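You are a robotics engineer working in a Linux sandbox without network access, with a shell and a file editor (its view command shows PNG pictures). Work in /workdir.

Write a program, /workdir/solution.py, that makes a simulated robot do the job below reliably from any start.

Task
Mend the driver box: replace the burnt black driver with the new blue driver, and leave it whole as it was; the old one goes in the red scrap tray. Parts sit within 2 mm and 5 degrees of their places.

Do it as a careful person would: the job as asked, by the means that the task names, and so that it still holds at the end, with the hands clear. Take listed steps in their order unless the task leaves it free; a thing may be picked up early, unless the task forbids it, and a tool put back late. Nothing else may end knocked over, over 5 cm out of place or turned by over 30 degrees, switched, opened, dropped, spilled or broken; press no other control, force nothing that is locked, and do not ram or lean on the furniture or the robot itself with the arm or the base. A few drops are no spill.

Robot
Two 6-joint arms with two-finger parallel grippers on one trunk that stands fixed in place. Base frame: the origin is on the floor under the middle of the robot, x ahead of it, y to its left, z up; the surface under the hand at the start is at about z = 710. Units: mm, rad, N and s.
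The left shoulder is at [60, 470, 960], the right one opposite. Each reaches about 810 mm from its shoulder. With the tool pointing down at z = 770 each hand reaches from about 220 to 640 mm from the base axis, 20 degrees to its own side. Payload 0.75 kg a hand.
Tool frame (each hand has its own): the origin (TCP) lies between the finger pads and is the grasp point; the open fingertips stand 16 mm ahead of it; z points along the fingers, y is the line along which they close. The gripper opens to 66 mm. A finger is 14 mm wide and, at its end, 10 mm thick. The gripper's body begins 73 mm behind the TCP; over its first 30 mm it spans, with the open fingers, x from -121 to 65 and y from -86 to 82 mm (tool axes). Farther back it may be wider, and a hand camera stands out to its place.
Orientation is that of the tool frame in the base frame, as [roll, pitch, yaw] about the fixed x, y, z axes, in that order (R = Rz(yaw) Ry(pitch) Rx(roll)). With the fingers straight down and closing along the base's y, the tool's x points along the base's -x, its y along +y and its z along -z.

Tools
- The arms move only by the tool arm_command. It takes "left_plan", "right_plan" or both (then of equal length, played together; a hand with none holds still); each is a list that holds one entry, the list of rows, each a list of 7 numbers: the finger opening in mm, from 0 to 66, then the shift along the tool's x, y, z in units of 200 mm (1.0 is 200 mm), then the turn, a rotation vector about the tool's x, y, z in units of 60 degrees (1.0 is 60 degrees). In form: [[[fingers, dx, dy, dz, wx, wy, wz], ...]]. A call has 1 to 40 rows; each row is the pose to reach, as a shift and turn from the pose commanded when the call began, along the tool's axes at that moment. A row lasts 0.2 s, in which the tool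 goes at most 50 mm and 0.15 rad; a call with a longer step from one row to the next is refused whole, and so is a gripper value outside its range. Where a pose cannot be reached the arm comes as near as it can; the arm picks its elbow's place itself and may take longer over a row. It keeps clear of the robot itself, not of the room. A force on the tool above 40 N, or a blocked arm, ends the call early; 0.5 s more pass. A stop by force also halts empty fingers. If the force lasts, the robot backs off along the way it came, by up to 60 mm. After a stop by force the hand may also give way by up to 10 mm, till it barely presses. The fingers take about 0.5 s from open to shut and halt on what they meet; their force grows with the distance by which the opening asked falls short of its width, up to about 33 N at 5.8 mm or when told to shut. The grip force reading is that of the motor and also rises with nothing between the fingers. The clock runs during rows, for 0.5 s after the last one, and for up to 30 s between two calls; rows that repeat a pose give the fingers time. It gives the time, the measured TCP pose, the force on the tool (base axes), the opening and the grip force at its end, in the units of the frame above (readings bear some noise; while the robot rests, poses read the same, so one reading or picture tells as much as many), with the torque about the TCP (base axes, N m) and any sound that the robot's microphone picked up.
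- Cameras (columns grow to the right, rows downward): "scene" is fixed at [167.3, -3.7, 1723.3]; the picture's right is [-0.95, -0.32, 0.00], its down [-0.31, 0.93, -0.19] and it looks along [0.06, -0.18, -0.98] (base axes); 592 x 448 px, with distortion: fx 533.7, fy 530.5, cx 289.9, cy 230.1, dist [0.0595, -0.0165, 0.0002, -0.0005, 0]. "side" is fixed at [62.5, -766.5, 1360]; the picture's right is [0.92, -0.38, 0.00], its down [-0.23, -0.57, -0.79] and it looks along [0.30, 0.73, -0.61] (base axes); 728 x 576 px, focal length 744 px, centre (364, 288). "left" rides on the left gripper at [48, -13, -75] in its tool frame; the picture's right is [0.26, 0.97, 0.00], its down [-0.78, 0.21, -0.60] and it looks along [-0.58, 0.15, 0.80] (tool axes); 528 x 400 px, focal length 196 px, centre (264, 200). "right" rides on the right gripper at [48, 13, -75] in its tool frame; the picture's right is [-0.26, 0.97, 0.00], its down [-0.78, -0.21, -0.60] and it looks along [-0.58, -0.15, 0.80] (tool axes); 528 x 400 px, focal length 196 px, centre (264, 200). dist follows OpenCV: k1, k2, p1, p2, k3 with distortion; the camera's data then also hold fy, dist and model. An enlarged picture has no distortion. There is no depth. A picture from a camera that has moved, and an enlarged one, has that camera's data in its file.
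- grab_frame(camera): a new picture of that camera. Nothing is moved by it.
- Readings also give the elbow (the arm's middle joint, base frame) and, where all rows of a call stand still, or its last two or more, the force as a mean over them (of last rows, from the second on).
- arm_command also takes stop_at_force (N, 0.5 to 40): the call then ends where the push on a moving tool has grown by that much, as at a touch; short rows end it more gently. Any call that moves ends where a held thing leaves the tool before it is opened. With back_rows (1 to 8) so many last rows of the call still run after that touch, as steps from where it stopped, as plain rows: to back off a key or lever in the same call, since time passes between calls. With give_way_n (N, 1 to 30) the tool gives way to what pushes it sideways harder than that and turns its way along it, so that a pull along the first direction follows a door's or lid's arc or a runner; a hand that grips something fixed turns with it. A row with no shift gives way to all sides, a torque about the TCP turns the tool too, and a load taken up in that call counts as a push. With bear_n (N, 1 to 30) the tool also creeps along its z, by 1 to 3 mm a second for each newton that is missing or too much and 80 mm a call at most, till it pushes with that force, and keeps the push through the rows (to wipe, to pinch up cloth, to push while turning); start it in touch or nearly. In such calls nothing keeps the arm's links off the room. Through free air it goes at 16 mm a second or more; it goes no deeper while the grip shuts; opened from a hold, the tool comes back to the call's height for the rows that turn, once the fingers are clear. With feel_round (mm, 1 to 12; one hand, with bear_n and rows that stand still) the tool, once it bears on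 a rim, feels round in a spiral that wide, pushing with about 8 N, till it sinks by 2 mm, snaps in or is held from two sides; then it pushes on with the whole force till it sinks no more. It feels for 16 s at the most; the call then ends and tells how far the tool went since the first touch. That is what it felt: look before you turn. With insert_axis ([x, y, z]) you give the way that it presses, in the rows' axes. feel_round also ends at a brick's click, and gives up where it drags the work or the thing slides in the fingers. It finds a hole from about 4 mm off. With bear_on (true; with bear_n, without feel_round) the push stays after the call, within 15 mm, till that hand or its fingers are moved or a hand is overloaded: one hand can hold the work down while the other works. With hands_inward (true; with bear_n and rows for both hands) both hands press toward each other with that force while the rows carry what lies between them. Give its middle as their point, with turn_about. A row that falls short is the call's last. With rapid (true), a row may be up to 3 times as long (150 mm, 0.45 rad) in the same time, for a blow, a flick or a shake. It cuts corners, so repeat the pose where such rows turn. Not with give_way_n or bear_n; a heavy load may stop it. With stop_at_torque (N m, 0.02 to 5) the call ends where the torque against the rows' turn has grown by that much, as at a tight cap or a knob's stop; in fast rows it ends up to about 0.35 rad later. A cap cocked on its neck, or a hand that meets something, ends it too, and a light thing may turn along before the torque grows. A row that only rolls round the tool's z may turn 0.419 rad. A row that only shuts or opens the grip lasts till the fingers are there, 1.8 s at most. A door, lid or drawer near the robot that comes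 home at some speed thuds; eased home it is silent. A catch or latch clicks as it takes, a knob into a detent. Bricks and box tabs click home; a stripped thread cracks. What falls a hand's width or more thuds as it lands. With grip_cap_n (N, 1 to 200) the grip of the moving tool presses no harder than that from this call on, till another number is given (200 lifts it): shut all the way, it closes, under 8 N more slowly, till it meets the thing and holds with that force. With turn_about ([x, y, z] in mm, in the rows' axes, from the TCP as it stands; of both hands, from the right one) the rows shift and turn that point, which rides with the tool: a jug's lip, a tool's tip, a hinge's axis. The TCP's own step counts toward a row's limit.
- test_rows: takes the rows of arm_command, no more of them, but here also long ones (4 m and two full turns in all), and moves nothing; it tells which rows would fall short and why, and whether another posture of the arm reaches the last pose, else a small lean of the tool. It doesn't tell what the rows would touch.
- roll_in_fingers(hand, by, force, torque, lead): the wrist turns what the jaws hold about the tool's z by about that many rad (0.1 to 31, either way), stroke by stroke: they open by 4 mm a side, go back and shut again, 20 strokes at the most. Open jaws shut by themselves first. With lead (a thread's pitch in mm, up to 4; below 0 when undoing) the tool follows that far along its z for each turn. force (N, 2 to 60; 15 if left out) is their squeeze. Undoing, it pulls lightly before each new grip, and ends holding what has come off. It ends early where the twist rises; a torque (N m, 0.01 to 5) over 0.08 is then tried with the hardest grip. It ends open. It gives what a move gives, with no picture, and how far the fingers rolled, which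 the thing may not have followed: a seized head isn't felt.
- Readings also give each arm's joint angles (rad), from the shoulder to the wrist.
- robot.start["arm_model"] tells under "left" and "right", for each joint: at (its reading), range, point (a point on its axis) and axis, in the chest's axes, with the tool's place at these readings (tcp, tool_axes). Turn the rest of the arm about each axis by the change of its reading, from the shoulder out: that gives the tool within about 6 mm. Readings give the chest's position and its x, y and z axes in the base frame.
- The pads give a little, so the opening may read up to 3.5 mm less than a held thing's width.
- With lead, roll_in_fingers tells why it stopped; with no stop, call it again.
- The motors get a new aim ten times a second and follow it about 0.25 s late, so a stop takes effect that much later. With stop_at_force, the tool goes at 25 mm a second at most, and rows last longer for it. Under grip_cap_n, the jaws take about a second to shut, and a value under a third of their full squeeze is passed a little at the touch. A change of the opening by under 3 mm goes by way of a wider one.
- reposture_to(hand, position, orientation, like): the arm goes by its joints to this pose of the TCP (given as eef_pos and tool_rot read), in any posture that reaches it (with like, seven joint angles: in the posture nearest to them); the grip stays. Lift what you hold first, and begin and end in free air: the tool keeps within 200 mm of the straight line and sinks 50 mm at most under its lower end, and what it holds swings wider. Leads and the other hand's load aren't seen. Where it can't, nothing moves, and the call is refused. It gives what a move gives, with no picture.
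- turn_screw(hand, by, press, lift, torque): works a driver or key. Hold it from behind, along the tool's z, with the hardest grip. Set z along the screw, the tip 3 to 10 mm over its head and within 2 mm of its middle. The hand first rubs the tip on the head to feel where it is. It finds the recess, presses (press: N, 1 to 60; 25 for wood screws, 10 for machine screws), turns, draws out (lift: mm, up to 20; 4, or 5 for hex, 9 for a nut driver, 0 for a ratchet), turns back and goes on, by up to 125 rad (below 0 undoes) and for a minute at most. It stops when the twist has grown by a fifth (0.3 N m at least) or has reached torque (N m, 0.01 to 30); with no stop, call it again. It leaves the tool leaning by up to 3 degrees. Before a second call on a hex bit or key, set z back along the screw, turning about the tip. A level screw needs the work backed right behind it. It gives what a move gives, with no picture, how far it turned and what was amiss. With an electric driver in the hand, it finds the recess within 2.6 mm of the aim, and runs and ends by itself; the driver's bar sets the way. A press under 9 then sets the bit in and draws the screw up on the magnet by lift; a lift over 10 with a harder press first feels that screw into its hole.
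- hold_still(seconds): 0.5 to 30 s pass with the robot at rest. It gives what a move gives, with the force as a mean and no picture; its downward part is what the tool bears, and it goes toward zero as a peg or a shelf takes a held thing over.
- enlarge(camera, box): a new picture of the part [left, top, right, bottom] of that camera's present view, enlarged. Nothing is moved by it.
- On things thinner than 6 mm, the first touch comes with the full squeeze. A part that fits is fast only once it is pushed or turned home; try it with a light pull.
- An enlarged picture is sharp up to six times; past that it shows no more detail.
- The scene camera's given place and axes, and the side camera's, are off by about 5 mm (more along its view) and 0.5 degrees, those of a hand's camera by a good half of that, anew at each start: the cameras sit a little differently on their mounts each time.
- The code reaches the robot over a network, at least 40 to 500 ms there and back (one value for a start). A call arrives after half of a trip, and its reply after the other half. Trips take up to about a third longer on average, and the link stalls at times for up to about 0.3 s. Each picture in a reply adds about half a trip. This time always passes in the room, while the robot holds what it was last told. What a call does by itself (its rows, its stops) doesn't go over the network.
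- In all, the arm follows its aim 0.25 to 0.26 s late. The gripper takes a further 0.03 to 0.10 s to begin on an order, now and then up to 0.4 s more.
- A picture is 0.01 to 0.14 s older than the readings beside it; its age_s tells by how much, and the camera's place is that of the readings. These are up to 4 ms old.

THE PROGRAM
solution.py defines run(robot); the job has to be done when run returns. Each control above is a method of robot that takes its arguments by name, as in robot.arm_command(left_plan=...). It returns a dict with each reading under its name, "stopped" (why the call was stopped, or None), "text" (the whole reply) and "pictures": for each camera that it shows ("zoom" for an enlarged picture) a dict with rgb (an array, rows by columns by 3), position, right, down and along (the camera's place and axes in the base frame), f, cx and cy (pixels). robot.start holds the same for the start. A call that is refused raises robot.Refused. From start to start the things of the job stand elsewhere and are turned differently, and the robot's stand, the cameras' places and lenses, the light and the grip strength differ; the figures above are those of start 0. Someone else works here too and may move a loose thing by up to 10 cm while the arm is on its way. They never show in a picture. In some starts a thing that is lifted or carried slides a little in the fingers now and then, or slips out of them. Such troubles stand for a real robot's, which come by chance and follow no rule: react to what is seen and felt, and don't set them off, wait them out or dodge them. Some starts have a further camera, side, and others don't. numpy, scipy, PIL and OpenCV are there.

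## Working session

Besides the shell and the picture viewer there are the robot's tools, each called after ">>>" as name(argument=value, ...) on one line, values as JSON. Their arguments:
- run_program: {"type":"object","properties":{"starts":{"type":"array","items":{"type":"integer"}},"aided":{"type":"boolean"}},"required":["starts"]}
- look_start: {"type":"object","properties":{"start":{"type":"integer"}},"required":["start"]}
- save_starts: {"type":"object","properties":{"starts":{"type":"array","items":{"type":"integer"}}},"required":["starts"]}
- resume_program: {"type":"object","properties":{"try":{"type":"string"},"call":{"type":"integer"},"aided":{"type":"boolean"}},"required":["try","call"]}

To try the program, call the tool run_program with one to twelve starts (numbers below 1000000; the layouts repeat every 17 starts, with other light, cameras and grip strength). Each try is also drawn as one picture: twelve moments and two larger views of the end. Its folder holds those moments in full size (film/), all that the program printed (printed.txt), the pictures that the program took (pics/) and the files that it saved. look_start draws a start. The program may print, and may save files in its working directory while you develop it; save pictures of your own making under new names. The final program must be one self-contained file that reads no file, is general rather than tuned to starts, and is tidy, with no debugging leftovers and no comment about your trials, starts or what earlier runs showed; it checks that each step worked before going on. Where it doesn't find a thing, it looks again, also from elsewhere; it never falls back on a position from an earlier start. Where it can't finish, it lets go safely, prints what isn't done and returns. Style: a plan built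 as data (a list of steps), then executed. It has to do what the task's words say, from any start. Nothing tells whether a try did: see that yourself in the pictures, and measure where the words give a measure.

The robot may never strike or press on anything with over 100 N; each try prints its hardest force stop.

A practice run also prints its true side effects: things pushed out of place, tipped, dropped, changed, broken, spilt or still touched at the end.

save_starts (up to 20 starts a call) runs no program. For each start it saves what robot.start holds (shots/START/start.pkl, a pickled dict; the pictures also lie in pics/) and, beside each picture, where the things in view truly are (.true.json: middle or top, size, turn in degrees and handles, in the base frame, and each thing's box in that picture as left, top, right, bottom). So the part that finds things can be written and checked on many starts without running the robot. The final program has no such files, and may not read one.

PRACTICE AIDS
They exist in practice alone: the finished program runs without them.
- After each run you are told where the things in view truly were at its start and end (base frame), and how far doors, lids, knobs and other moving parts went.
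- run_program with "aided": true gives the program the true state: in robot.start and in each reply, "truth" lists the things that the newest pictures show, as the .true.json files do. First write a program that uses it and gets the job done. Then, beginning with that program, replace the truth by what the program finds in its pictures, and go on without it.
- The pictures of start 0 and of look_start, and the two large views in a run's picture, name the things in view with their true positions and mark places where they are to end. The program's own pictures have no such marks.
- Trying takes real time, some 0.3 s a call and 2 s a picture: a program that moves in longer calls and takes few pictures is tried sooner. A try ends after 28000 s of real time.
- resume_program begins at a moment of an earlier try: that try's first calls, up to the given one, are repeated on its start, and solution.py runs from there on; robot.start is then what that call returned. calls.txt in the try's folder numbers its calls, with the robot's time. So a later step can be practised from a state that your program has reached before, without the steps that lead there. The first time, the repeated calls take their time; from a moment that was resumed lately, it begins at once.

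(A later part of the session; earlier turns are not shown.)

```bash
cd /workdir && cat src/c_models.py src/d_kinematics.py src/e_hand.py
```

```text
# ---------------------------------------------------------------- the things of the job (mm)

TABLE_Z = 710.0
BOARD_Z = TABLE_Z + 42.0
TRAY_FLOOR = 4.0
SLOTS = (-57.0, -19.0, 19.0, 57.0)
SEAT_Z = 3.0
PIN_LENGTH = 5.9
SINK_MIDDLE = 1.05
DRIVER_HEIGHT = 24.75
HOOD_HEIGHT = 35.0


def driver_blocks(burnt=False, pins=True):
    """A driver stands on the tips of its pins; its yellow end points along -x."""
    sink, board = (DARK, DARK) if burnt else (BLUE, RED)
    blocks = [(-11.95, 11.95, -9, 9, 8.4, 9.9, board, True),
              (-11.95, -6.85, -9, 9, 9.9, 9.95, YELLOW, True),
              (-11, -7.4, -1.8, 1.8, 9.9, 11.2, SCREEN, False),
              (-5.85, 7.95, -6.46, 6.46, 9.9, 13.4, sink, True)]
    blocks += [(-5.85, 7.95, y - 0.68, y + 0.68, 13.4, DRIVER_HEIGHT, sink, True) for y in np.linspace(-5.78, 5.78, 5)]
    for y in (-6.35, 6.35):
        blocks.append((-10.2, 10.2, y - 1.27, y + 1.27, PIN_LENGTH, 8.4, DARK, True))
        if pins:
            blocks.append((-9.3, 9.3, y - 0.4, y + 0.4, 0, PIN_LENGTH, SCREEN, False))
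    return blocks


def placed(blocks, x, y, z):
    return [tuple(np.add(b[:6], (x, x, y, y, z, z))) + b[6:] for b in blocks]


@lru_cache
def box_shape(drivers):
    """The box's origin is the middle of its board. drivers: "good", "unknown" or None for each slot."""
    blocks = [(-55, 55, -100, 100, -42, -1.6, METAL, False), (-49.8, 49.8, -94.6, 94.6, -1.6, 0, GREEN, True)]
    blocks += [(-20.3, 20.3, y - 2.1, y + 2.1, 0, 8.2, DARK, True) for y in (-78.6, 78.6)]
    for y, driver in zip(SLOTS, drivers):
        slot = [(-18.1, -12.95, -9.6, 9.6, 0, 0.05, YELLOW, True),
                (33.15, 43.05, -13, 3.9, 0, 8.75, WHITE, True),
                (34, 43, 8, 17, 0, 11.3, SCREEN, False)]
        slot += [(-11.5, 11.5, row - 2.3, row + 2.3, 0, 8.55, DARK, True) for row in (-6.35, 6.35)]
        if driver == "unknown":
            slot.append((-12.5, 12.5, -9.5, 9.5, 8.6, SEAT_Z + DRIVER_HEIGHT, SCREEN, False))
        elif driver:
            slot += placed(driver_blocks(pins=False), 0, 0, SEAT_Z)
        blocks += placed(slot, 0, y, 0)
    return Shape(blocks)


def hood_blocks():
    slots = [(-15, 15, y - 2, y + 2, HOOD_HEIGHT, HOOD_HEIGHT + 0.03, HOLE, True) for y in range(-70, 71, 10)]
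    return [(-24, 24, -85, 85, 0, HOOD_HEIGHT, WHITE, True)] + slots


def finger_shape(opening, material=DARK):
    """The last 30 mm of both fingers, about the point between their pads."""
    hulls = []
    for side in (-1, 1):
        corners = []
        for back in (0, 30):
            front, rear = 4.94 + 0.19 * back, -4.94 - 0.36 * back
            inner, outer = opening / 2 - 0.17 + 0.106 * back, opening / 2 + 1.51 + 0.458 * back
            outline = ((front, inner), (front, outer), (rear, outer), (rear, inner))
            corners += [(x, side * (y + 0.011 * x), 16 - back + 0.043 * x) for x, y in outline]
        edges = [(i, (i + 1) % 4) for i in range(4)] + [(i, i + 4) for i in range(4)]
        hulls.append((np.array(corners), material, edges))
    return Shape(hulls=hulls)


def finger_screen(opening):
    """All that the fingers may hide from their own camera."""
    hulls = []
    for side in (-1, 1):
        corners = []
        for back, inner, outer, front, rear in ((-0.6, -0.6, 2.2, 5.4, -5.6), (30, 2.2, 16.5, 11.2, -17),
                                                (45, 3.5, 36, 19, -40), (70, 5, 50, 24, -70)):
            corners += [(x, side * (opening / 2 + y), 16 - back) for x in (front, rear) for y in (inner, outer)]
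        hulls += [(np.array(corners[k:k + 8]), SCREEN, []) for k in (0, 4, 8)]
    return Shape(hulls=hulls)


def tray_shape(x, y, height):
    walls = [(s * x - 1.5, s * x + 1.5, -y, y, 0, height, METAL, False) for s in (-1, 1)]
    walls += [(-x, x, s * y - 1.5, s * y + 1.5, 0, height, METAL, False) for s in (-1, 1)]
    return Shape(walls + [(-x, x, -y, y, 0, TRAY_FLOOR, METAL, False)])


SCRAP_TRAY = tray_shape(48.5, 53.5, 25)
SPARES_TRAY = tray_shape(38.5, 43.5, 9)
NEW_DRIVER = Shape(driver_blocks(), spacing=0.5)
BURNT_DRIVER = Shape(driver_blocks(burnt=True), spacing=0.5)
HOOD = Shape(hood_blocks())
CLOSED_BOX = Shape(box_shape((None,) * 4).blocks + hood_blocks())


def ring(x, y, z):
    return [(x, y, z), (-x, y, z), (-x, -y, z), (x, -y, z), (x, y, z)]


def on_leaflet(*points):
    """Points of the leaflet's sheet, each given by how far it is to the left and up from the middle of its foot."""
    return [(up * np.sin(LEAFLET_LEAN), left, up * np.cos(LEAFLET_LEAN)) for left, up in points]


LEAFLET_LEAN = 0.468
BOX_PATTERN = pattern(GREEN, [[(28, -90, 0), (-45, -90, 0), (-45, 90, 0), (28, 90, 0)], [(-32, -85, 0), (-32, 85, 0)],
                              [(47, -90, 0), (47, 90, 0)]],
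                      [ring(60, 105, 0), ring(14, 76, HOOD_HEIGHT), [(38, -62, 7), (38, 60, 7)]])
HOOD_PATTERN = pattern(DARK, [ring(8, 68, HOOD_HEIGHT)], [ring(22, 82, HOOD_HEIGHT)], 7.0)
SCRAP_PATTERN = pattern(RED, [ring(44, 49, 25), ring(30, 35, 14)], [ring(60, 65, 25), ring(60, 65, 0)], 8.0)
SPARES_PATTERN = pattern(GREEN, [ring(35, 40, 7), ring(20, 25, 7)], [ring(47, 52, 7)], 8.0)
LEAFLET_PATTERN = pattern(
    GREEN, [on_leaflet((178, 215), (90, 188)), on_leaflet((165, 232), (85, 212)), on_leaflet((42, 212), (-46, 187)),
            on_leaflet((-88, 207), (-178, 183)), on_leaflet((174, 82), (48, 43), (28, 86)),
            on_leaflet((-18, 29), (-183, 29), (-183, 104), (-18, 104), (-18, 29))],
    [on_leaflet((195, 150), (-195, 150)), on_leaflet((195, 285), (-195, 285)), on_leaflet((3, 15), (3, 130)),
     on_leaflet((155, 110), (55, 82)), on_leaflet((-35, 66), (-170, 66)), on_leaflet((190, 45), (90, 15)),
     on_leaflet((200, 20), (200, 270)), on_leaflet((-202, 20), (-202, 270))])
LEAFLET = Shape(hulls=[(np.array([(x, y, z) for x, z in ((-12, 0), (134, 285), (200, 0)) for y in (-220, 220)]),
                        SCREEN, [])])


def resting(axis, degrees):
    """A driver's pose when it has rolled over by an angle and lies on a level surface."""
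    R = turn(np.radians(degrees) * np.array(axis))
    corners = np.array([corner for b in driver_blocks() for corner in product(b[0:2], b[2:4], b[4:6])]) @ R.T
    return pose((*-(R @ (0, 0, 14))[:2], -corners[:, 2].min()), R)


UPRIGHT = np.eye(4)
LYING = [resting((1, 0, 0), 99.7), resting((1, 0, 0), -99.7), resting((0, 1, 0), 105), resting((0, 1, 0), -112.3)]
PROPPED = [resting(axis, degrees) for axis in ((1, 0, 0), (0, 1, 0)) for degrees in (-74, 74)]
UPSIDE_DOWN = resting((1, 0, 0), 180)


# ---------------------------------------------------------------- the arms' kinematics

DOWN = np.diag([-1.0, 1.0, -1.0])


def pointing_down(heading=0.0, tilt=0.0):
    """A tool orientation: the hand camera looks along heading, and tilt swings the fingers that way too."""
    return turn((0, 0, heading)) @ DOWN @ turn((0, -tilt, 0))


class Chain:
    """An arm with a ball wrist, elbow up. Its joints: swing, shoulder, elbow, forearm roll, wrist, hand roll."""

    FLANGE = turn((0, -np.pi / 2, 0)) @ DOWN

    def __init__(self, start, side):
        model = start["arm_model"][side]
        chest = pose(start["chest position"], np.array(start["chest axes"], float).T)
        _, shoulder, _, elbow, _, wrist, _ = apply(chest, model["point"])
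        self.shoulder = shoulder
        self.upper_arm, self.forearm = length(elbow - shoulder), length(wrist - elbow)
        self.hand = length(apply(chest, model["tcp"]) - wrist)
        self.most_bend, self.most_roll = model["range"][5][1], model["range"][6][1]

    def span(self, T):
        return T[..., :3, 3] - self.hand * T[..., :3, 2] - self.shoulder

    def joints(self, T):
        """The joint angles for one tool pose or an array of them."""
        x, y, z = np.moveaxis(self.span(T), -1, 0)
        a, b = self.upper_arm, self.forearm
        elbow = np.arccos(np.clip((x * x + y * y + z * z - a * a - b * b) / (2 * a * b), -1, 0.9995))
        swing = np.arctan2(y, x)
        shoulder = -np.arctan2(z, np.hypot(x, y)) - np.arctan2(b * np.sin(elbow), a + b * np.cos(elbow))
        forearm = Rotation.from_euler("ZY", np.stack([swing, shoulder + elbow], -1)).as_matrix()
        M = np.swapaxes(forearm, -1, -2) @ T[..., :3, :3] @ self.FLANGE.T
        wrist = np.arctan2(M[..., 1, 0], -M[..., 2, 0]), np.arccos(np.clip(M[..., 0, 0], -1, 1))
        return np.stack([swing, shoulder, elbow, *wrist, np.arctan2(M[..., 0, 1], M[..., 0, 2])], -1)

    def forward(self, joints):
        """The tool's pose and its Jacobian (mm, rad)."""
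        R, point, axes, points = np.eye(3), self.shoulder, [], []
        links = (0, self.upper_arm, self.forearm, 0, 0, self.hand)
        for axis, angle, link in zip(np.eye(3)[[2, 1, 1, 0, 1, 0]], joints, links):
            axes.append(R @ axis)
            points.append(point)
            R = R @ turn(axis * angle)
            point = point + link * R[:, 0]
        return pose(point, R @ self.FLANGE), np.hstack([np.cross(axes, point - np.array(points)), axes]).T

    def strain(self, T):
        """0 for an easy pose, 1 at the bounds of what the arm does well, more beyond them."""
        span = np.linalg.norm(self.span(T), axis=-1)
        _, _, _, twist, bend, roll = np.moveaxis(self.joints(T), -1, 0)
        full = self.upper_arm + self.forearm
        return np.max([(span - full + 66) / 52, (290 - span) / 80, (np.abs(twist) - 0.8) / 0.7,
                       (0.7 - bend) / 0.4, (bend - self.most_bend + 0.4) / 0.28,
                       (np.abs(roll) - self.most_roll + 0.6) / 0.42, np.zeros_like(span)], axis=0)


# ---------------------------------------------------------------- one arm with its gripper and camera

OPEN, SHUT = 66.0, 0.0


class Trouble(Exception):
    """Something did not go as meant."""


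class Hand:
    """Moves the fingers to poses in the room as the hand's own camera sees it.

    The joints are soft and stick, so each rests somewhere in a band about its aim. The middles and widths of the
    bands are learnt from the readings, and the aim runs ahead of each joint by what that joint lags.
    """

    USUAL_FINGERS = pose((3.7, 0.0, -1.5))
    HALF_BANDS = np.array([3.0, 20.0, 5.0, 3.5, 5.5, 3.5]) * 1e-3
    STIFFNESS = np.array([100.0, 150.0, 170.0, 80.0, 80.0, 15.0]) * 1e3

    def __init__(self, robot, side):
        self.robot, self.side = robot, side
        self.chain = Chain(robot.start, side)
        self.take_readings(robot.start)
        self.camera = View(robot.start["pictures"][side]).carried(inverse(self.reading))
        self.aim = self.reading.copy()
        self.opening = min(OPEN, self.width)
        self.fingers, self.finger_views = self.USUAL_FINGERS, []
        self.bias = np.zeros(6)
        self.play = np.stack([np.zeros(6), self.HALF_BANDS], 1)
        self.doubt = np.array([np.diag([0.02, 0.2 * half]) ** 2 for half in self.HALF_BANDS])
        self.heard = ""

    def take_readings(self, reply):
        own = {key[len(self.side) + 1:]: value for key, value in reply.items() if key.startswith(self.side + "_")}
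        self.reading = pose(own["eef_pos"], Rotation.from_euler("xyz", own["tool_rot"]).as_matrix())
        self.joints = self.chain.joints(self.reading)
        self.width, self.upthrust = own["grip_width"], own["ft_force"][2]

    @property
    def pose(self):
        """Where the fingers are in the room: the reading, put right by what the camera has shown."""
        return self.as_seen(self.reading)

    def as_seen(self, reading):
        return nudged(reading @ self.fingers, self.bias)

    def as_read(self, T):
        """What the arm reads with the fingers at a pose, or at each of an array of poses."""
        T = np.array(T)
        T[..., :3, :3] = turn(-self.bias[3:]) @ T[..., :3, :3]
        T[..., :3, 3] -= self.bias[:3]
        return T @ inverse(self.fingers)

    def correct(self, change):
        """Take in that the fingers, and all that their camera has just shown, really lie off by a change."""
        self.bias = twist_between(self.reading @ self.fingers, change @ self.pose)

    def look(self, points=None):
        """A picture from the hand's camera; with points, an enlarged one of the part that holds them."""
        if points is None:
            picture = self.robot.grab_frame(camera=self.side)["pictures"][self.side]
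        else:
            picture = enlarged(self.robot, self.side, self.camera.carried(self.pose @ inverse(self.fingers)), points)
        view = View(picture).carried(self.pose @ inverse(self.reading @ self.fingers))
        view.screens = [(finger_screen(self.width), self.pose)]
        return view

    def find_fingers(self):
        """The camera sits a little differently each time; pictures of the open fingers before several
        backgrounds tell how. Each call adds one."""
        shape, usual = finger_shape(OPEN), self.USUAL_FINGERS
        outline = apply(self.reading @ usual, list(product((-18, 14), (-48, 48), (-12, 26))))
        picture = enlarged(self.robot, self.side, self.camera.carried(self.reading), outline)
        self.finger_views.append(View(picture).carried(inverse(self.reading)))
        shifts = np.array(list(product(np.arange(-10.0, 11.0), repeat=3)))
        contrast = sum(edge_contrast(shape, usual, view, shifts, 1.0) for view in self.finger_views)
        rough = shifted(usual, shifts[contrast.argmax()])
        fit = fit_shape(shape, rough, self.finger_views, (1.5, 1, 0.6, 0.6), [3] * 3 + [0.003] * 3)
        if fit.share > 0.7:
            self.fingers = fit.pose

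    def send(self, aims, opening):
        """Command a string of aims, cut into such rows and calls as the robot takes."""
        rows = [T for A, B in zip([self.aim] + aims, aims) for T in between(A, B, 48.0, 0.145)]
        self.opening, self.heard = float(opening), ""
        for first in range(0, len(rows), 40):
            batch = rows[first:first + 40]
            steps = [inverse(self.aim) @ aim for aim in batch]
            plan = [[self.opening, *(s[:3, 3] / 200).tolist(), *(turn_vector(s) / np.radians(60)).tolist()]
                    for s in steps]
            reply = self.robot.arm_command(**{self.side + "_plan": [plan]})
            self.take_readings(reply)
            self.heard += " ".join(line for line in reply["text"].splitlines() if line.startswith("heard"))
            self.aim = batch[-1]
            if reply["stopped"]:
                self.aim = self.reading
                angles = Rotation.from_matrix(self.aim[:3, :3]).as_euler("xyz")
                self.take_readings(self.robot.reposture_to(hand=self.side, position=self.aim[:3, 3].tolist(),
                                                           orientation=angles.tolist()))
                raise Trouble(f"the {self.side} arm {reply['stopped']}")

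    def aim_for(self, reading, heading, force=0.0):
        """The aim that brings the joints, each moving one way (heading), to a reading against a downward force."""
        J = self.chain.forward(self.chain.joints(reading))[1]
        return nudged(reading, J @ (heading * self.play[:, 1] - self.play[:, 0] + J[2] * force / self.STIFFNESS))

    def move(self, *poses, opening=None, pace=40.0, touching=False):
        """Go through poses in straight lines, by pace (mm) a row."""
        last, setout, upthrust = self.reading, self.joints, self.upthrust
        heading, extreme, aims = np.zeros(6), setout, []
        for goal in map(self.as_read, poses):
            for T in between(last, goal, pace, min(0.13, pace / 150)):
                joints = self.chain.joints(T)
                turned = np.abs(joints - extreme) > 1e-3
                heading = np.where(turned, np.sign(joints - extreme), heading)
                extreme = np.where(turned, joints, extreme)
                aims.append(self.aim_for(T, heading))
            last = goal
        self.send(aims + aims[-1:] * (1 if pace < 15 else 3), self.opening if opening is None else opening)
        if not touching and self.upthrust < max(upthrust, 3) + 4:
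            self.learn_play(heading, length(self.joints - setout))

    def push(self, goal, force):
        """Slowly build up a force (N, upward) on what holds the fingers at or short of a pose."""
        reading = self.as_read(goal)
        heading = np.clip((self.chain.joints(raised(reading, np.sign(force))) - self.chain.joints(reading)) / 3e-4, -1, 1)
        aims = between(self.aim, self.aim_for(reading, heading, force), 2.5, 0.02)
        self.send(aims + aims[-1:], self.opening)

    def learn_play(self, heading, travel):
        lag = self.joints - self.chain.joints(self.aim)
        for j in range(6):
            self.doubt[j] += np.diag([0.03 * travel + 3e-4, 0.1 * travel * self.HALF_BANDS[j] + 1e-4]) ** 2
            sense = np.array([1.0, -heading[j]])
            noise = 3e-3 + (0 if heading[j] else self.play[j, 1])
            gain = self.doubt[j] @ sense / (sense @ self.doubt[j] @ sense + noise ** 2)
            self.play[j] += gain * (lag[j] - sense @ self.play[j])
            self.doubt[j] -= np.outer(gain, sense @ self.doubt[j])
        self.play[:, 1] = np.clip(self.play[:, 1], 0.6 * self.HALF_BANDS, 1.6 * self.HALF_BANDS)

    def descend(self, goal):
        """Come straight down to a pose, again if the sticking joints leave the fingers off it."""
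        lead, free = np.zeros(3), max(self.upthrust, 1.5)
        for attempt in range(4):
            if attempt:
                self.move(raised(goal, 14), pace=8)
            self.move(shifted(goal, lead), pace=5)
            miss = (self.pose - goal)[:3, 3]
            if self.upthrust > free + 5:
                self.move(raised(goal, 40), pace=10, touching=True)
                raise Trouble(f"the {self.side} fingers meet something on their way down")
            if length(miss * (1, 1, 0.6)) < 1.5:
                return
            lead = np.clip(lead - 0.7 * miss, -3, 3)

    def ease(self):
        """Stop pushing: aim each joint at the middle of its band, where it gives way to both sides alike."""
        self.move(self.pose, pace=10, touching=True)

    def grip(self, opening):
        self.ease()
        self.send([self.aim] * 4, opening)


def enlarged(robot, camera, view, points):
    """A sharper picture of the part of a camera's view that holds the points."""
    pixels = np.clip(view.project(points)[0], 0, view.size)
    share = np.clip((np.ptp(pixels, axis=0) / view.size).max(), 1 / 6, 0.95)
    half = np.floor(share * view.size / 2)
    middle = np.round(np.clip((pixels.min(0) + pixels.max(0)) / 2, half, view.size - half))
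    return robot.enlarge(camera=camera, box=[int(v) for v in np.r_[middle - half, middle + half]])["pictures"]["zoom"]
```

```bash
cd /workdir && cat src/f_bench.py src/g_planner.py
```

```text
# ---------------------------------------------------------------- what is known of the bench

Grasp = namedtuple("Grasp", "pose width opening cost firm")


def grasp_pose(pad, heading, tilt):
    """The fingers' pose that has the place 5 mm behind their tips at the point pad."""
    return pose(pad, pointing_down(heading, tilt)) @ pose((0, 0, -11))


def driver_grasps():
    """By the heat sink from above, or by the board from below. Those across the fins are firm enough to plug."""
    grasps = []
    for quarter, degrees in product(range(4), range(-60, 61, 5)):
        heading, tilt, lengthwise = quarter * np.pi / 2, np.radians(degrees), quarter % 2
        height = 13.5 + 5 * np.cos(tilt) + 4 * abs(np.sin(tilt))
        cost = (degrees / 35) ** 2 + 0.3 * lengthwise
        for shy in (0.0, 3.5) if abs(degrees) > 30 else (0.0,):
            pad = (SINK_MIDDLE, 0, height) - shy * np.sign(tilt) * turn((0, 0, heading))[:, 0]
            firm = not lengthwise and not shy and abs(degrees) <= 35
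            width, opening = (13.8, 28.0) if lengthwise else (12.9, 24.0)
            grasps.append(Grasp(grasp_pose(pad, heading, tilt), width, opening, cost + shy / 5, firm))
        if degrees % 10 == 0:
            below = grasp_pose((0, 0, 9.0), heading, np.pi + tilt)
            grasps.append(Grasp(below, 18.0 + 6 * lengthwise, 36.0, cost + 2, False))
    return grasps


def hood_grasps():
    return [Grasp(grasp_pose((0, 0, 23), heading, np.radians(degrees)), 48.0, OPEN, (degrees / 35) ** 2, True)
            for heading in (np.pi / 2, -np.pi / 2) for degrees in range(-40, 41, 5)]


class Part:
    """A thing that gets carried. It is plugged into the box, lies loose at a pose, is held, or is lost."""

    def __init__(self, name, shape, colours, grasps, rests, hover, touch, leeway):
        self.name, self.shape, self.colours, self.grasps, self.rests = name, shape, colours, grasps, rests
        self.hover, self.touch, self.leeway = hover, touch, leeway
        self.home = None
        self.plugged = False
        self.pose = self.last_pose = None
        self.hand = self.grasp = self.hold = None


def solid(T, x0, x1, y0, y1, z0, z1):
    low, high = np.array([x0, y0, z0], float), np.array([x1, y1, z1], float)
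    return T @ pose((low + high) / 2), (high - low) / 2


def over(shape, T, point):
    return bool(np.all(np.abs(apply(inverse(T), point)[:2]) < shape.corners[-1, :2]))


class Bench:
    def __init__(self):
        self.box = self.scrap_tray = self.spares_tray = self.leaflet = None
        self.slots = ("unknown",) * 4
        self.table = np.zeros((0, 2))
        driver = driver_grasps(), [UPRIGHT] + LYING + PROPPED + [UPSIDE_DOWN], 40.0, 6.4, (1.3, 0.8, 0.05, 0.05, 0.05)
        self.hood = Part("hood", HOOD, (DARK,), hood_grasps(), [UPRIGHT], 45.0, 8.2, (1.3, 1.3, 0.025, 0.04, 0.015))
        self.burnt = Part("burnt driver", BURNT_DRIVER, (DARK, YELLOW), *driver)
        self.spare = Part("new driver", NEW_DRIVER, (BLUE, RED, YELLOW), *driver)
        self.parts = (self.hood, self.burnt, self.spare)
        self.hood.home, self.hood.plugged = np.eye(4), True

    def pose_of(self, part):
        if part.hand:
            return part.hand.pose @ part.hold
        return self.box @ part.home if part.plugged and self.box is not None else part.pose

    def trays(self):
        trays = (SCRAP_TRAY, self.scrap_tray), (SPARES_TRAY, self.spares_tray)
        return [(shape, T) for shape, T in trays if T is not None]

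    def support(self, point):
        """The height of the surface under a point."""
        if over(CLOSED_BOX, self.box, point):
            return BOARD_Z
        return TABLE_Z + TRAY_FLOOR * any(over(shape, T, point) for shape, T in self.trays())

    def known_parts(self, without):
        return [(p, self.pose_of(p)) for p in self.parts if p is not without and self.pose_of(p) is not None]

    def held(self):
        return [(part.shape, self.pose_of(part)) for part in self.parts if part.hand]

    def bodies(self, without=None):
        """Shapes with their poses, for telling what hides what in a picture. The box comes first."""
        bodies = [(box_shape(self.slots), self.box)] + [(p.shape, T) for p, T in self.known_parts(without)]
        return bodies + self.trays() + ([(LEAFLET, self.leaflet)] if self.leaflet is not None else [])

    def solids(self, without=None):
        """Blocks (pose, half sizes) that a hand has to keep clear of. The table comes first."""
        solids = [solid(np.eye(4), -500, 1500, -999, 999, 0, TABLE_Z), solid(np.eye(4), -500, 185, -999, 999, 0, 835)]
        if self.box is None:
            return solids
        solids += [solid(self.box, -56, 56, -101, 101, -42, 0), solid(self.box, -21, 44, -81, 81, 0, 11.5)]
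        solids += [solid(self.box, -12, 12, y - 9, y + 9, 0, 28) for y, driver in zip(SLOTS, self.slots) if driver]
        for part, T in self.known_parts(without):
            if not part.hand:
                solids.append((T @ pose(part.shape.middle), np.ptp(part.shape.corners, axis=0) / 2 + 2))
        for shape, T in self.trays():
            solids += [solid(T, *np.add(block[:6], (-3, 3, -3, 3, -9, 0.5))) for block in shape.blocks]
        if self.leaflet is not None:
            solids.append(solid(self.leaflet @ pose(rotation=turn((0, LEAFLET_LEAN, 0))), -10, 200, -222, 222, 0, 310))
        return solids


# ---------------------------------------------------------------- choosing hands, grasps and ways

Carry = namedtuple("Carry", "hand grasp place final")
HOVER = 30.0
REGRASP_COST = 4.0


@lru_cache
def hand_points(opening):
    """Points all over the hand (x, y, z, the room each needs, the further room it likes to have)."""
    points = []
    for back, side in product((0, 4, 9, 15, 22, 30, 40, 50, 60), (-1, 1)):
        xs = np.linspace(-5 - 0.4 * back, 5 + 0.19 * back + max(0.0, 0.4 * (back - 35)), 3)
        points += [(x, side * (opening / 2 + y), 16 - back) for x in xs for y in (0.1 * back, 1.7 + 0.46 * back)]
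    points += product((-38, 26), np.linspace(-84, 84, 7), (-72, -95))
    points += [(x, y, z) for x, z in ((42, -80), (56, -74), (63, -85)) for y in (-20, 0, 20)]
    points += [(x, y, z) for x, z in ((-70, -105), (-110, -90), (-121, -106), (-78, -135)) for y in (-22, 0, 22)]
    points += product((-35, 35), (-40, 40), (-135, -180, -225))
    points = np.array(points, np.float32)
    back = np.minimum(16 - points[:, 2:], 110)
    return np.hstack([points, 0.5 + 0.06 * back, 2.5 + 0.15 * back])


def part_points(part, T=np.eye(4), room=3.0):
    """The same for the outline of a part at a pose."""
    spans = [np.linspace(a, b, int((b - a) / 25) + 2) for a, b in zip(part.shape.corners[0], part.shape.corners[-1])]
    points = apply(T, list(product(*spans)))
    return np.hstack([points, np.full((len(points), 2), (room, 12.0))])


def room_left(poses, points, solids):
    """For each pose: below 0 if the points would hit a solid, 1 if they have all the room they like."""
    poses, points = np.asarray(poses, np.float32), np.asarray(points, np.float32)
    extent = np.linalg.norm(points[:, :3], axis=1).max() + 25
    least = np.ones(len(poses), np.float32)
    for T, half in solids:
        local = inverse(T).astype(np.float32) @ poses
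        near = np.flatnonzero(((np.abs(local[:, :3, 3]) - half).max(1) < extent) & (least >= 0))
        for batch in np.array_split(near, len(near) // 2000 + 1):
            gaps = np.abs(local[batch, :3, :3] @ points[:, :3].T + local[batch, :3, 3:]) - np.float32(half)[:, None]
            least[batch] = np.minimum(least[batch], ((gaps.max(1) - points[:, 3]) / points[:, 4]).min(1, initial=1))
    return least


def efforts(hand, poses, opening, solids):
    """How hard each pose of the fingers is to take up from above; infinite if it can't be."""
    cost = np.full(len(poses), np.inf)
    able = np.flatnonzero(poses[:, 2, 2] < -0.45)
    if len(able):
        reads = hand.as_read(poses[able])
        strain = np.maximum(hand.chain.strain(reads), hand.chain.strain(raised(reads, HOVER)))
        able, strain = able[strain <= 1], strain[strain <= 1]
        room = room_left(poses[able], hand_points(opening), solids)
        cost[able] = np.where(room < 0, np.inf, 2 * strain ** 2 + 2 * (1 - room) ** 2 + 1 + poses[able, 2, 2])
    return cost


def grasp_efforts(hand, places, grasps, solids):
    """The efforts of holding a part at each place (rows) with each grasp (columns)."""
    costs = np.empty((len(places), len(grasps)))
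    for opening in {grasp.opening for grasp in grasps}:
        columns = [k for k, grasp in enumerate(grasps) if grasp.opening == opening]
        poses = np.array(places)[:, None] @ np.array([grasps[k].pose for k in columns])
        costs[:, columns] = efforts(hand, poses.reshape(-1, 4, 4), opening, solids).reshape(len(places), -1)
    return costs


def free_places(bench, part, rests=(UPRIGHT,), most=20):
    """Poses for a part on free spots of the table near the box."""
    spots = bench.table[np.argsort(np.linalg.norm(bench.table - bench.box[:2, 3], axis=1))]
    poses = np.array([[flat_pose(x, y, TABLE_Z, yaw) for yaw in np.radians(range(0, 360, 30))] for x, y in spots])
    if not len(poses):
        return []
    room = room_left(poses.reshape(-1, 4, 4), part_points(part, room=15.0), bench.solids(part)[1:])
    free = room.reshape(len(spots), -1) >= 0
    if part is bench.hood:
        for end in (-55, 55):
            ends = (poses @ (0, end, 0, 1))[..., None, :2]
            free &= np.linalg.norm(ends - spots, axis=-1).min(-1) < 25
    free[np.cumsum(free.any(1)) > most] = False
    return [T @ rest for T in poses[free] for rest in rests]


def plan_carry(bench, hands, part, goals, goal_costs=0.0, plug=False):
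    """The first carry of the cheapest way to bring a part to one of the goals, with stops to change the grip."""
    solids, start = bench.solids(part), bench.pose_of(part)
    grasps = part.grasps + ([part.grasp._replace(pose=inverse(part.hold))] if part.hand else [])
    own, weak = np.array([g.cost for g in grasps]), np.where([g.firm for g in grasps], 0, np.inf)

    def table(places):
        return np.array([grasp_efforts(hand, places, grasps, solids) for hand in hands])

    if part.hand:
        take = np.full((len(hands), len(grasps)), np.inf)
        take[hands.index(part.hand), -1] = 0
    else:
        take = table([start])[:, 0] + own + (weak if part.plugged else 0)
    finish = table(goals) + np.reshape(goal_costs, (-1, 1)) + (weak + own if plug else 0)
    places, onward = list(goals), finish
    if (take + finish.min(1)).min() > REGRASP_COST + 1 and np.isfinite(take).any():
        stops = free_places(bench, part, [UPRIGHT] if start[2, 2] > 0.7 else part.rests[:5], 24)
        if stops:
            at_stops = table(stops)
            places += stops
            for _ in range(3):
                from_stop = (at_stops + own + onward.min(1)[:, None]).min((0, 2))
                onward = np.concatenate([finish, at_stops + from_stop[:, None] + REGRASP_COST], 1)
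    total = take[:, None] + onward
    if not np.isfinite(total.min()):
        raise Trouble(f"no hand can carry the {part.name} from where it is")
    h, p, g = np.unravel_index(total.argmin(), total.shape)
    return Carry(hands[h], grasps[g], places[p], p < len(goals))


def plan_lookout(bench, hands, point, distance, facing=None):
    """A hand and a pose from which its camera has a point in the free part of its picture."""
    angles = list(product(np.radians(range(-180, 180, 15)), np.radians(range(-20, 50, 10))))
    costs, choices = [], []
    for hand in hands:
        eye = apply(inverse(hand.fingers), hand.camera.eye)
        seen = eye + distance * (0.9 * hand.camera.axes[2] - 0.42 * hand.camera.axes[1])
        poses = np.array([pose(point, pointing_down(*pair)) @ pose(-seen) for pair in angles])
        askew = 0 if facing is None else 3 * (1 - np.cos(np.array(angles)[:, 0] - facing))
        turning = 0.1 * np.abs(hand.chain.joints(hand.as_read(poses)) - hand.joints).max(1)
        costs += list(efforts(hand, poses, OPEN, bench.solids()) + askew + turning + 3 * (1 + poses[:, 2, 2]))
        choices += [(hand, T) for T in poses]
    if not np.isfinite(min(costs)):
        raise Trouble("no hand can get a view of the place")
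    return choices[int(np.argmin(costs))]


def plan_way(bench, hand, goal, load=None, opening=None):
    """Poses that lead the fingers up from where they are, over all things and down to a goal."""
    points = hand_points(round(max(hand.width, opening or 0)))
    if load:
        points = np.vstack([points, part_points(load, load.hold)])
    solids, ends, ways = bench.solids(load), (hand.pose, goal), []
    for level, pull_in in product((BOARD_Z + 55, BOARD_Z + 110, BOARD_Z + 190), (0, 70, 150)):
        tops = [raised(T, max(0.0, level - apply(T, points[:, :3])[:, 2].min())) for T in ends]
        knots = [hand.chain.joints(hand.as_read(T)) for T in tops]
        if pull_in:
            inward = [hand.chain.shoulder[:2] - T[:2, 3] for T in tops]
            near = [shifted(T, (*(pull_in * way / length(way)), 0)) for T, way in zip(tops, inward)]
            knots[1:1] = [hand.chain.joints(hand.as_read(T)) for T in near]
        way = [ends[0], tops[0]]
        for a, b in zip(knots, knots[1:]):
            count = int(np.ceil(np.abs((b - a) * (4.5, 4.5, 3.5, 2, 2, 1.1)).max() / 0.26)) + 1
            way += [hand.as_seen(hand.chain.forward(q)[0]) for q in np.linspace(a, b, count + 1)[1:-1]]
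        way += [tops[1], goal]
        dense = np.array([T for A, B in zip(way, way[1:]) for T in between(A, B, 12.0, 0.1)])
        apart = np.min([np.abs(dense - T)[:, :3] @ (60, 60, 60, 1) for T in ends], axis=0).max(1)
        room = room_left(dense[apart > 20], points, solids).min(initial=1)
        ways.append((min(room, 0.4), -len(ways), way[1:]))
        if room >= 0.4:
            break
    room, _, way = max(ways, key=lambda entry: entry[:2])
    if room < -0.3:
        raise Trouble(f"the {hand.side} hand has no free way")
    return way
```

```bash
cd /workdir && cat src/h_looking.py
```

```text
# ---------------------------------------------------------------- finding the things

ALL_ROUND = np.radians(np.arange(-180, 180, 6))
WHOLE_BENCH = (460, 0), (290, 430)
HALF_TURN = flat_pose(0, 0, 0, np.pi)


class FixedCamera:
    def __init__(self, robot, name):
        self.robot, self.name = robot, name
        self.view = View(robot.start["pictures"][name])

    def look(self, points=None):
        if points is None:
            return View(self.robot.grab_frame(camera=self.name)["pictures"][self.name])
        return View(enlarged(self.robot, self.name, self.view, points))


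def around(point, radius):
    return point + radius * np.vstack([np.eye(3), -np.eye(3)])


def on_level(T, z):
    return flat_pose(*T[:2, 3], z, yaw_of(T))


def level_by(hand, seen, true):
    """Set a hand's height and lean right by a thing whose own are known. Gives the thing's pose."""
    change = true @ inverse(seen)
    slide = (hand.pose - change @ hand.pose)[:3, 3] * (1, 1, 0)
    hand.correct(shifted(change, slide))
    return shifted(true, slide)


def merit(fit):
    """The edge points that agree with the picture, less those that don't."""
    return fit.count * (2 - 1 / max(fit.share, 0.1))


def fit_slotted(shape, T, views, reaches, leeway, others=(), pivot=None):
    """fit_shape for the hood, whose slots are easily taken for their neighbours."""
    best = fit_shape(shape, T, views, reaches, leeway, others, T, pivot)
    for step in (10, 10, -10, -10):
        other = fit_shape(shape, best.pose @ pose((0, step, 0)), views, reaches[-3:], leeway, others, T, pivot)
        best = max(best, other, key=merit)
    return best


def fit_box(bench, view, T, reaches, pivot=None):
    closed = bench.hood.plugged
    others = bench.bodies(bench.hood if closed else None)[1:]
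    fitting, shape = (fit_slotted, CLOSED_BOX) if closed else (fit_shape, box_shape(bench.slots))
    leeway = [12] * 3 + [0.06] * 3 if pivot is not None else [12, 12, 2, 0.01, 0.01, 0.08]
    return fitting(shape, T, [view], reaches, leeway, others, pivot=pivot)


def find_box(bench, view, middle, reach, pivot=None):
    """Search a region for the box; None if it isn't there. A box that is known is taken to have turned little."""
    yaws = ALL_ROUND if bench.box is None else yaw_of(bench.box) + ALL_ROUND[np.abs(ALL_ROUND) < 1.2]
    rough = find_pattern(BOX_PATTERN, view, BOARD_Z, middle, reach, yaws, bench.held(), 3, 6.0)
    reaches = (16, 12, 8, 5, 3, 2) + ((1,) if pivot is not None else ())
    best = max((fit_box(bench, view, T, reaches, pivot) for score, T in rough), key=merit)
    return best if best.share > 0.55 and best.count > 30 else None


def see_box(bench, hand, view, reaches=(8, 5, 3, 2, 1, 0.6)):
    """Find the box from a hand, and set right whichever of the two is off. Gives the view as corrected."""
    fingers = hand.pose
    fit = fit_box(bench, view, bench.box, reaches, fingers[:3, 3])
    if fit.share < 0.7 or fit.count < 60:
        view = hand.look()
        fit = find_box(bench, view, bench.box[:2, 3], (140, 140), fingers[:3, 3])
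        if fit is None:
            raise Trouble("the box is not where it was")
    change = bench.box @ inverse(fit.pose)
    off = twist_between(fingers, change @ fingers)
    if length(off[:2]) < 25 and abs(off[5]) < 0.14:
        hand.correct(change)
    else:
        bench.box = level_by(hand, fit.pose, on_level(fit.pose, BOARD_Z))
    return view.carried(hand.pose @ inverse(fingers))


def find_flat(bench, wanted, views, middle, reach, yaws=ALL_ROUND[:30]):
    """Where on the table a pattern is, by the view that shows it best; None if it is nowhere in the region."""
    found = [find_pattern(wanted, view, TABLE_Z, middle, reach, yaws, bench.bodies())[0] for view in views]
    score, T = max(found, key=lambda entry: entry[0])
    return T if score > 0.35 else None


def bare_table(bench, view):
    """Spots near the box at which the view shows the plain table, which is what most of its surroundings show."""
    steps = np.arange(-350, 351, 35.0)
    spots = np.array([bench.box[:2, 3] + step for step in product(steps, steps)])
    spots = spots[spots[:, 0] > 215]
    angles = np.radians(range(0, 360, 45))
    ring_points = np.vstack([(0, 0), 30 * np.stack([np.cos(angles), np.sin(angles)], 1)])
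    pixels = view.project(np.dstack([spots[:, None] + ring_points, np.full((len(spots), 9), TABLE_Z)]))[0]
    colours = np.log(view.sample(pixels, 1.0) + 10)
    shown = view.inside(pixels).all(1)
    near = shown & (np.linalg.norm(spots - bench.box[:2, 3], axis=1) < 230)
    bright = colours[near].reshape(-1, 3)
    excess = colours - np.median(bright[bright.mean(1) > np.median(bright.mean(1))], axis=0)
    light = excess.mean(-1)
    alike = (light > -0.5) & (np.abs(excess - light[..., None]).max(-1) < 0.075)
    return spots[shown & alike.all(1)]


def driver_spots(bench, part, view):
    """Points at which a view may show a loose driver, on the table or on the box, with how sure each is."""
    return [(sure, point) for z in (TABLE_Z, BOARD_Z)
            for sure, point in small_spots(view, part.colours[0], z + 14, bench.bodies(part))
            if abs(bench.support(point) - z) < 10 and 150 < point[0] < 760 and abs(point[1]) < 520]


def rate_fits(bench, part, view, point, guesses, leeway, slide):
    """Fits of a driver that begin at the likeliest guesses, each with its quality (up to 2)."""
    others = bench.bodies(part)
    likeness = Likeness(view, point, 22, part.colours, others)
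    rated = sorted((likeness.rate(part.shape, T, slide) for T in guesses), key=lambda entry: -entry[0])
    fits = [fit_shape(part.shape, T, [view], (3, 2, 1.2, 0.8, 0.5), leeway, others) for _, T in rated[:4]]
    return [(likeness.rate(part.shape, fit.pose)[0] + fit.share, fit) for fit in fits]


def fit_driver(bench, part, view, point, guesses, leeway, slide=False):
    quality, best = max(rate_fits(bench, part, view, point, guesses, leeway, slide), key=lambda entry: entry[0])
    return best.pose if quality > 1.1 and best.count > 15 else None


def driver_at(bench, part, view, point):
    """The pose of a driver that lies loose at a point of a close view; None if there is none."""
    z = bench.support(point)
    guesses = [flat_pose(*point[:2], z, yaw) @ rest for yaw in np.radians(range(0, 360, 15)) for rest in part.rests]
    if part.pose is not None:
        guesses.append(shifted(part.pose, (point - apply(part.pose, part.shape.middle)) * (1, 1, 0)))
    return fit_driver(bench, part, view, point, guesses, (6, 6, 2, 0.015, 0.015, 0.2), True)


def find_driver(bench, part, camera, near, reach):
    """Look closely at a point, then at each likely spot within reach of it."""

    def nearest_spots(view, point, within):
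        spots = [(length(spot - point) / reach - sure, k, spot) for k, (sure, spot) in
                 enumerate(driver_spots(bench, part, view)) if length((spot - point)[:2]) < within]
        return [spot for *_, spot in sorted(spots)]

    def look_closely(point):
        view = camera.look(around(point, 42))
        for spot in nearest_spots(view, point, 42)[:2]:
            found = driver_at(bench, part, view, spot)
            if found is not None:
                return found

    found = look_closely(near) if part.pose is not None else None
    for spot in nearest_spots(camera.look(), near, reach)[:5] if found is None else ():
        found = look_closely(spot)
        if found is not None:
            break
    return found


def find_hood(bench, camera, near, reach):
    """The pose of the hood where it stands on the table; of its two likenesses the one nearer to the last."""
    view, hood = camera.look(), bench.hood
    others, leeway = bench.bodies(hood), (12, 12, 6, 0.05, 0.05, 0.08)
    fits = [fit_slotted(HOOD, hood.pose, [view], (8, 5, 3, 2, 1), leeway, others)] if hood.pose is not None else []
    if not fits or fits[0].share < 0.75 or fits[0].count < 150:
        rough = find_pattern(HOOD_PATTERN, view, TABLE_Z, near[:2], (reach, reach), ALL_ROUND[:30], others, 3)
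        fits += [fit_slotted(HOOD, T, [view], (12, 8, 5, 3, 2, 1), leeway, others) for _, T in rough]
    best = max(fits, key=merit)
    if best.share < 0.6 or best.count < 40:
        return None
    return best.pose if best.pose[:3, 0] @ hood.last_pose[:3, 0] > 0 else best.pose @ HALF_TURN


def find_loose(bench, part, camera, reach):
    """Look for a loose part within reach of where it last was, and note its pose. Tells whether it is there."""
    near = apply(part.last_pose, part.shape.middle)
    if part is bench.hood:
        seen = find_hood(bench, camera, near, reach)
    else:
        seen = find_driver(bench, part, camera, near, reach)
    if seen is None:
        return False
    rest = max(part.rests, key=lambda rest: rest[2, :3] @ seen[2, :3])
    resting_pose = on_level(seen @ inverse(rest), bench.support(apply(seen, part.shape.middle))) @ rest
    if resting_pose[2, :3] @ seen[2, :3] > np.cos(0.16) and abs(resting_pose[2, 3] - seen[2, 3]) < 12:
        seen = level_by(camera, seen, resting_pose) if isinstance(camera, Hand) else resting_pose
    part.pose = part.last_pose = seen
    return True


def see_hold(bench, part, view):
    """Measure how a part sits in the fingers, between which it may have slid and swung."""
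    fingers = part.hand.pose
    T, others = fingers @ part.hold, bench.bodies(part)
    if part is bench.hood:
        leeway = (3, 3, 4, 0.05, 0.05, 0.03)
        fits = [fit_slotted(HOOD, T, [view], (4, 2, 1, 0.6), leeway, others)]
        if fits[0].share < 0.75:
            fits += [fit_slotted(HOOD, fingers @ pose((0, 0, sunk), turn((0, swung, 0))) @ part.hold, [view],
                                 (8, 5, 3, 2, 1, 0.6), leeway, others) for sunk in (0, 6) for swung in (-0.15, 0, 0.15)]
        best = max(fits, key=merit)
        seen = best.pose if best.share > 0.55 and best.count > 60 else None
    else:
        point, leeway = apply(T, part.shape.middle), (2, 2, 2, 0.05, 0.05, 0.05)
        seen = fit_driver(bench, part, view, point, [T], leeway)
        if seen is None:
            slips = product((-4, -2, 0, 2, 4), (-3, 0, 3, 6, 9), np.radians(range(-36, 37, 9)))
            guesses = [fingers @ pose((x, 0, z + 11), turn((0, swung, 0))) @ pose((0, 0, -11)) @ part.hold
                       for x, z, swung in slips]
            seen = fit_driver(bench, part, view, point, guesses, leeway)
    if seen is None:
        raise Trouble(f"the {part.name} sits badly in the fingers")
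    part.hold = inverse(fingers) @ seen


def see_slots(bench, hand):
    """Tell which way round the open box stands, by its yellow marks, and which driver is the burnt one."""
    view = hand.look()
    full = box_shape(("good",) * 4)
    likeness = Likeness(view, bench.box[:3, 3], 80, (YELLOW,))
    if likeness.rate(full, bench.box @ HALF_TURN)[0] > likeness.rate(full, bench.box)[0]:
        bench.box, bench.hood.home = bench.box @ HALF_TURN, HALF_TURN @ bench.hood.home
    view = see_box(bench, hand, view)
    seats = [pose((0, y, SEAT_Z)) for y in SLOTS]
    blue = [Likeness(view, apply(bench.box @ seat, NEW_DRIVER.middle), 16, (BLUE,)).rate(NEW_DRIVER, bench.box @ seat)[0]
            for seat in seats]
    least, *others = np.argsort(blue)
    if blue[least] > 0.4 * blue[others[0]] or blue[others[0]] < 0.2:
        raise Trouble("it is not clear which driver is the burnt one")
    bench.slots = tuple(None if k == least else "good" for k in range(4))
    bench.burnt.home = bench.spare.home = seats[least]
    bench.burnt.plugged = True
```

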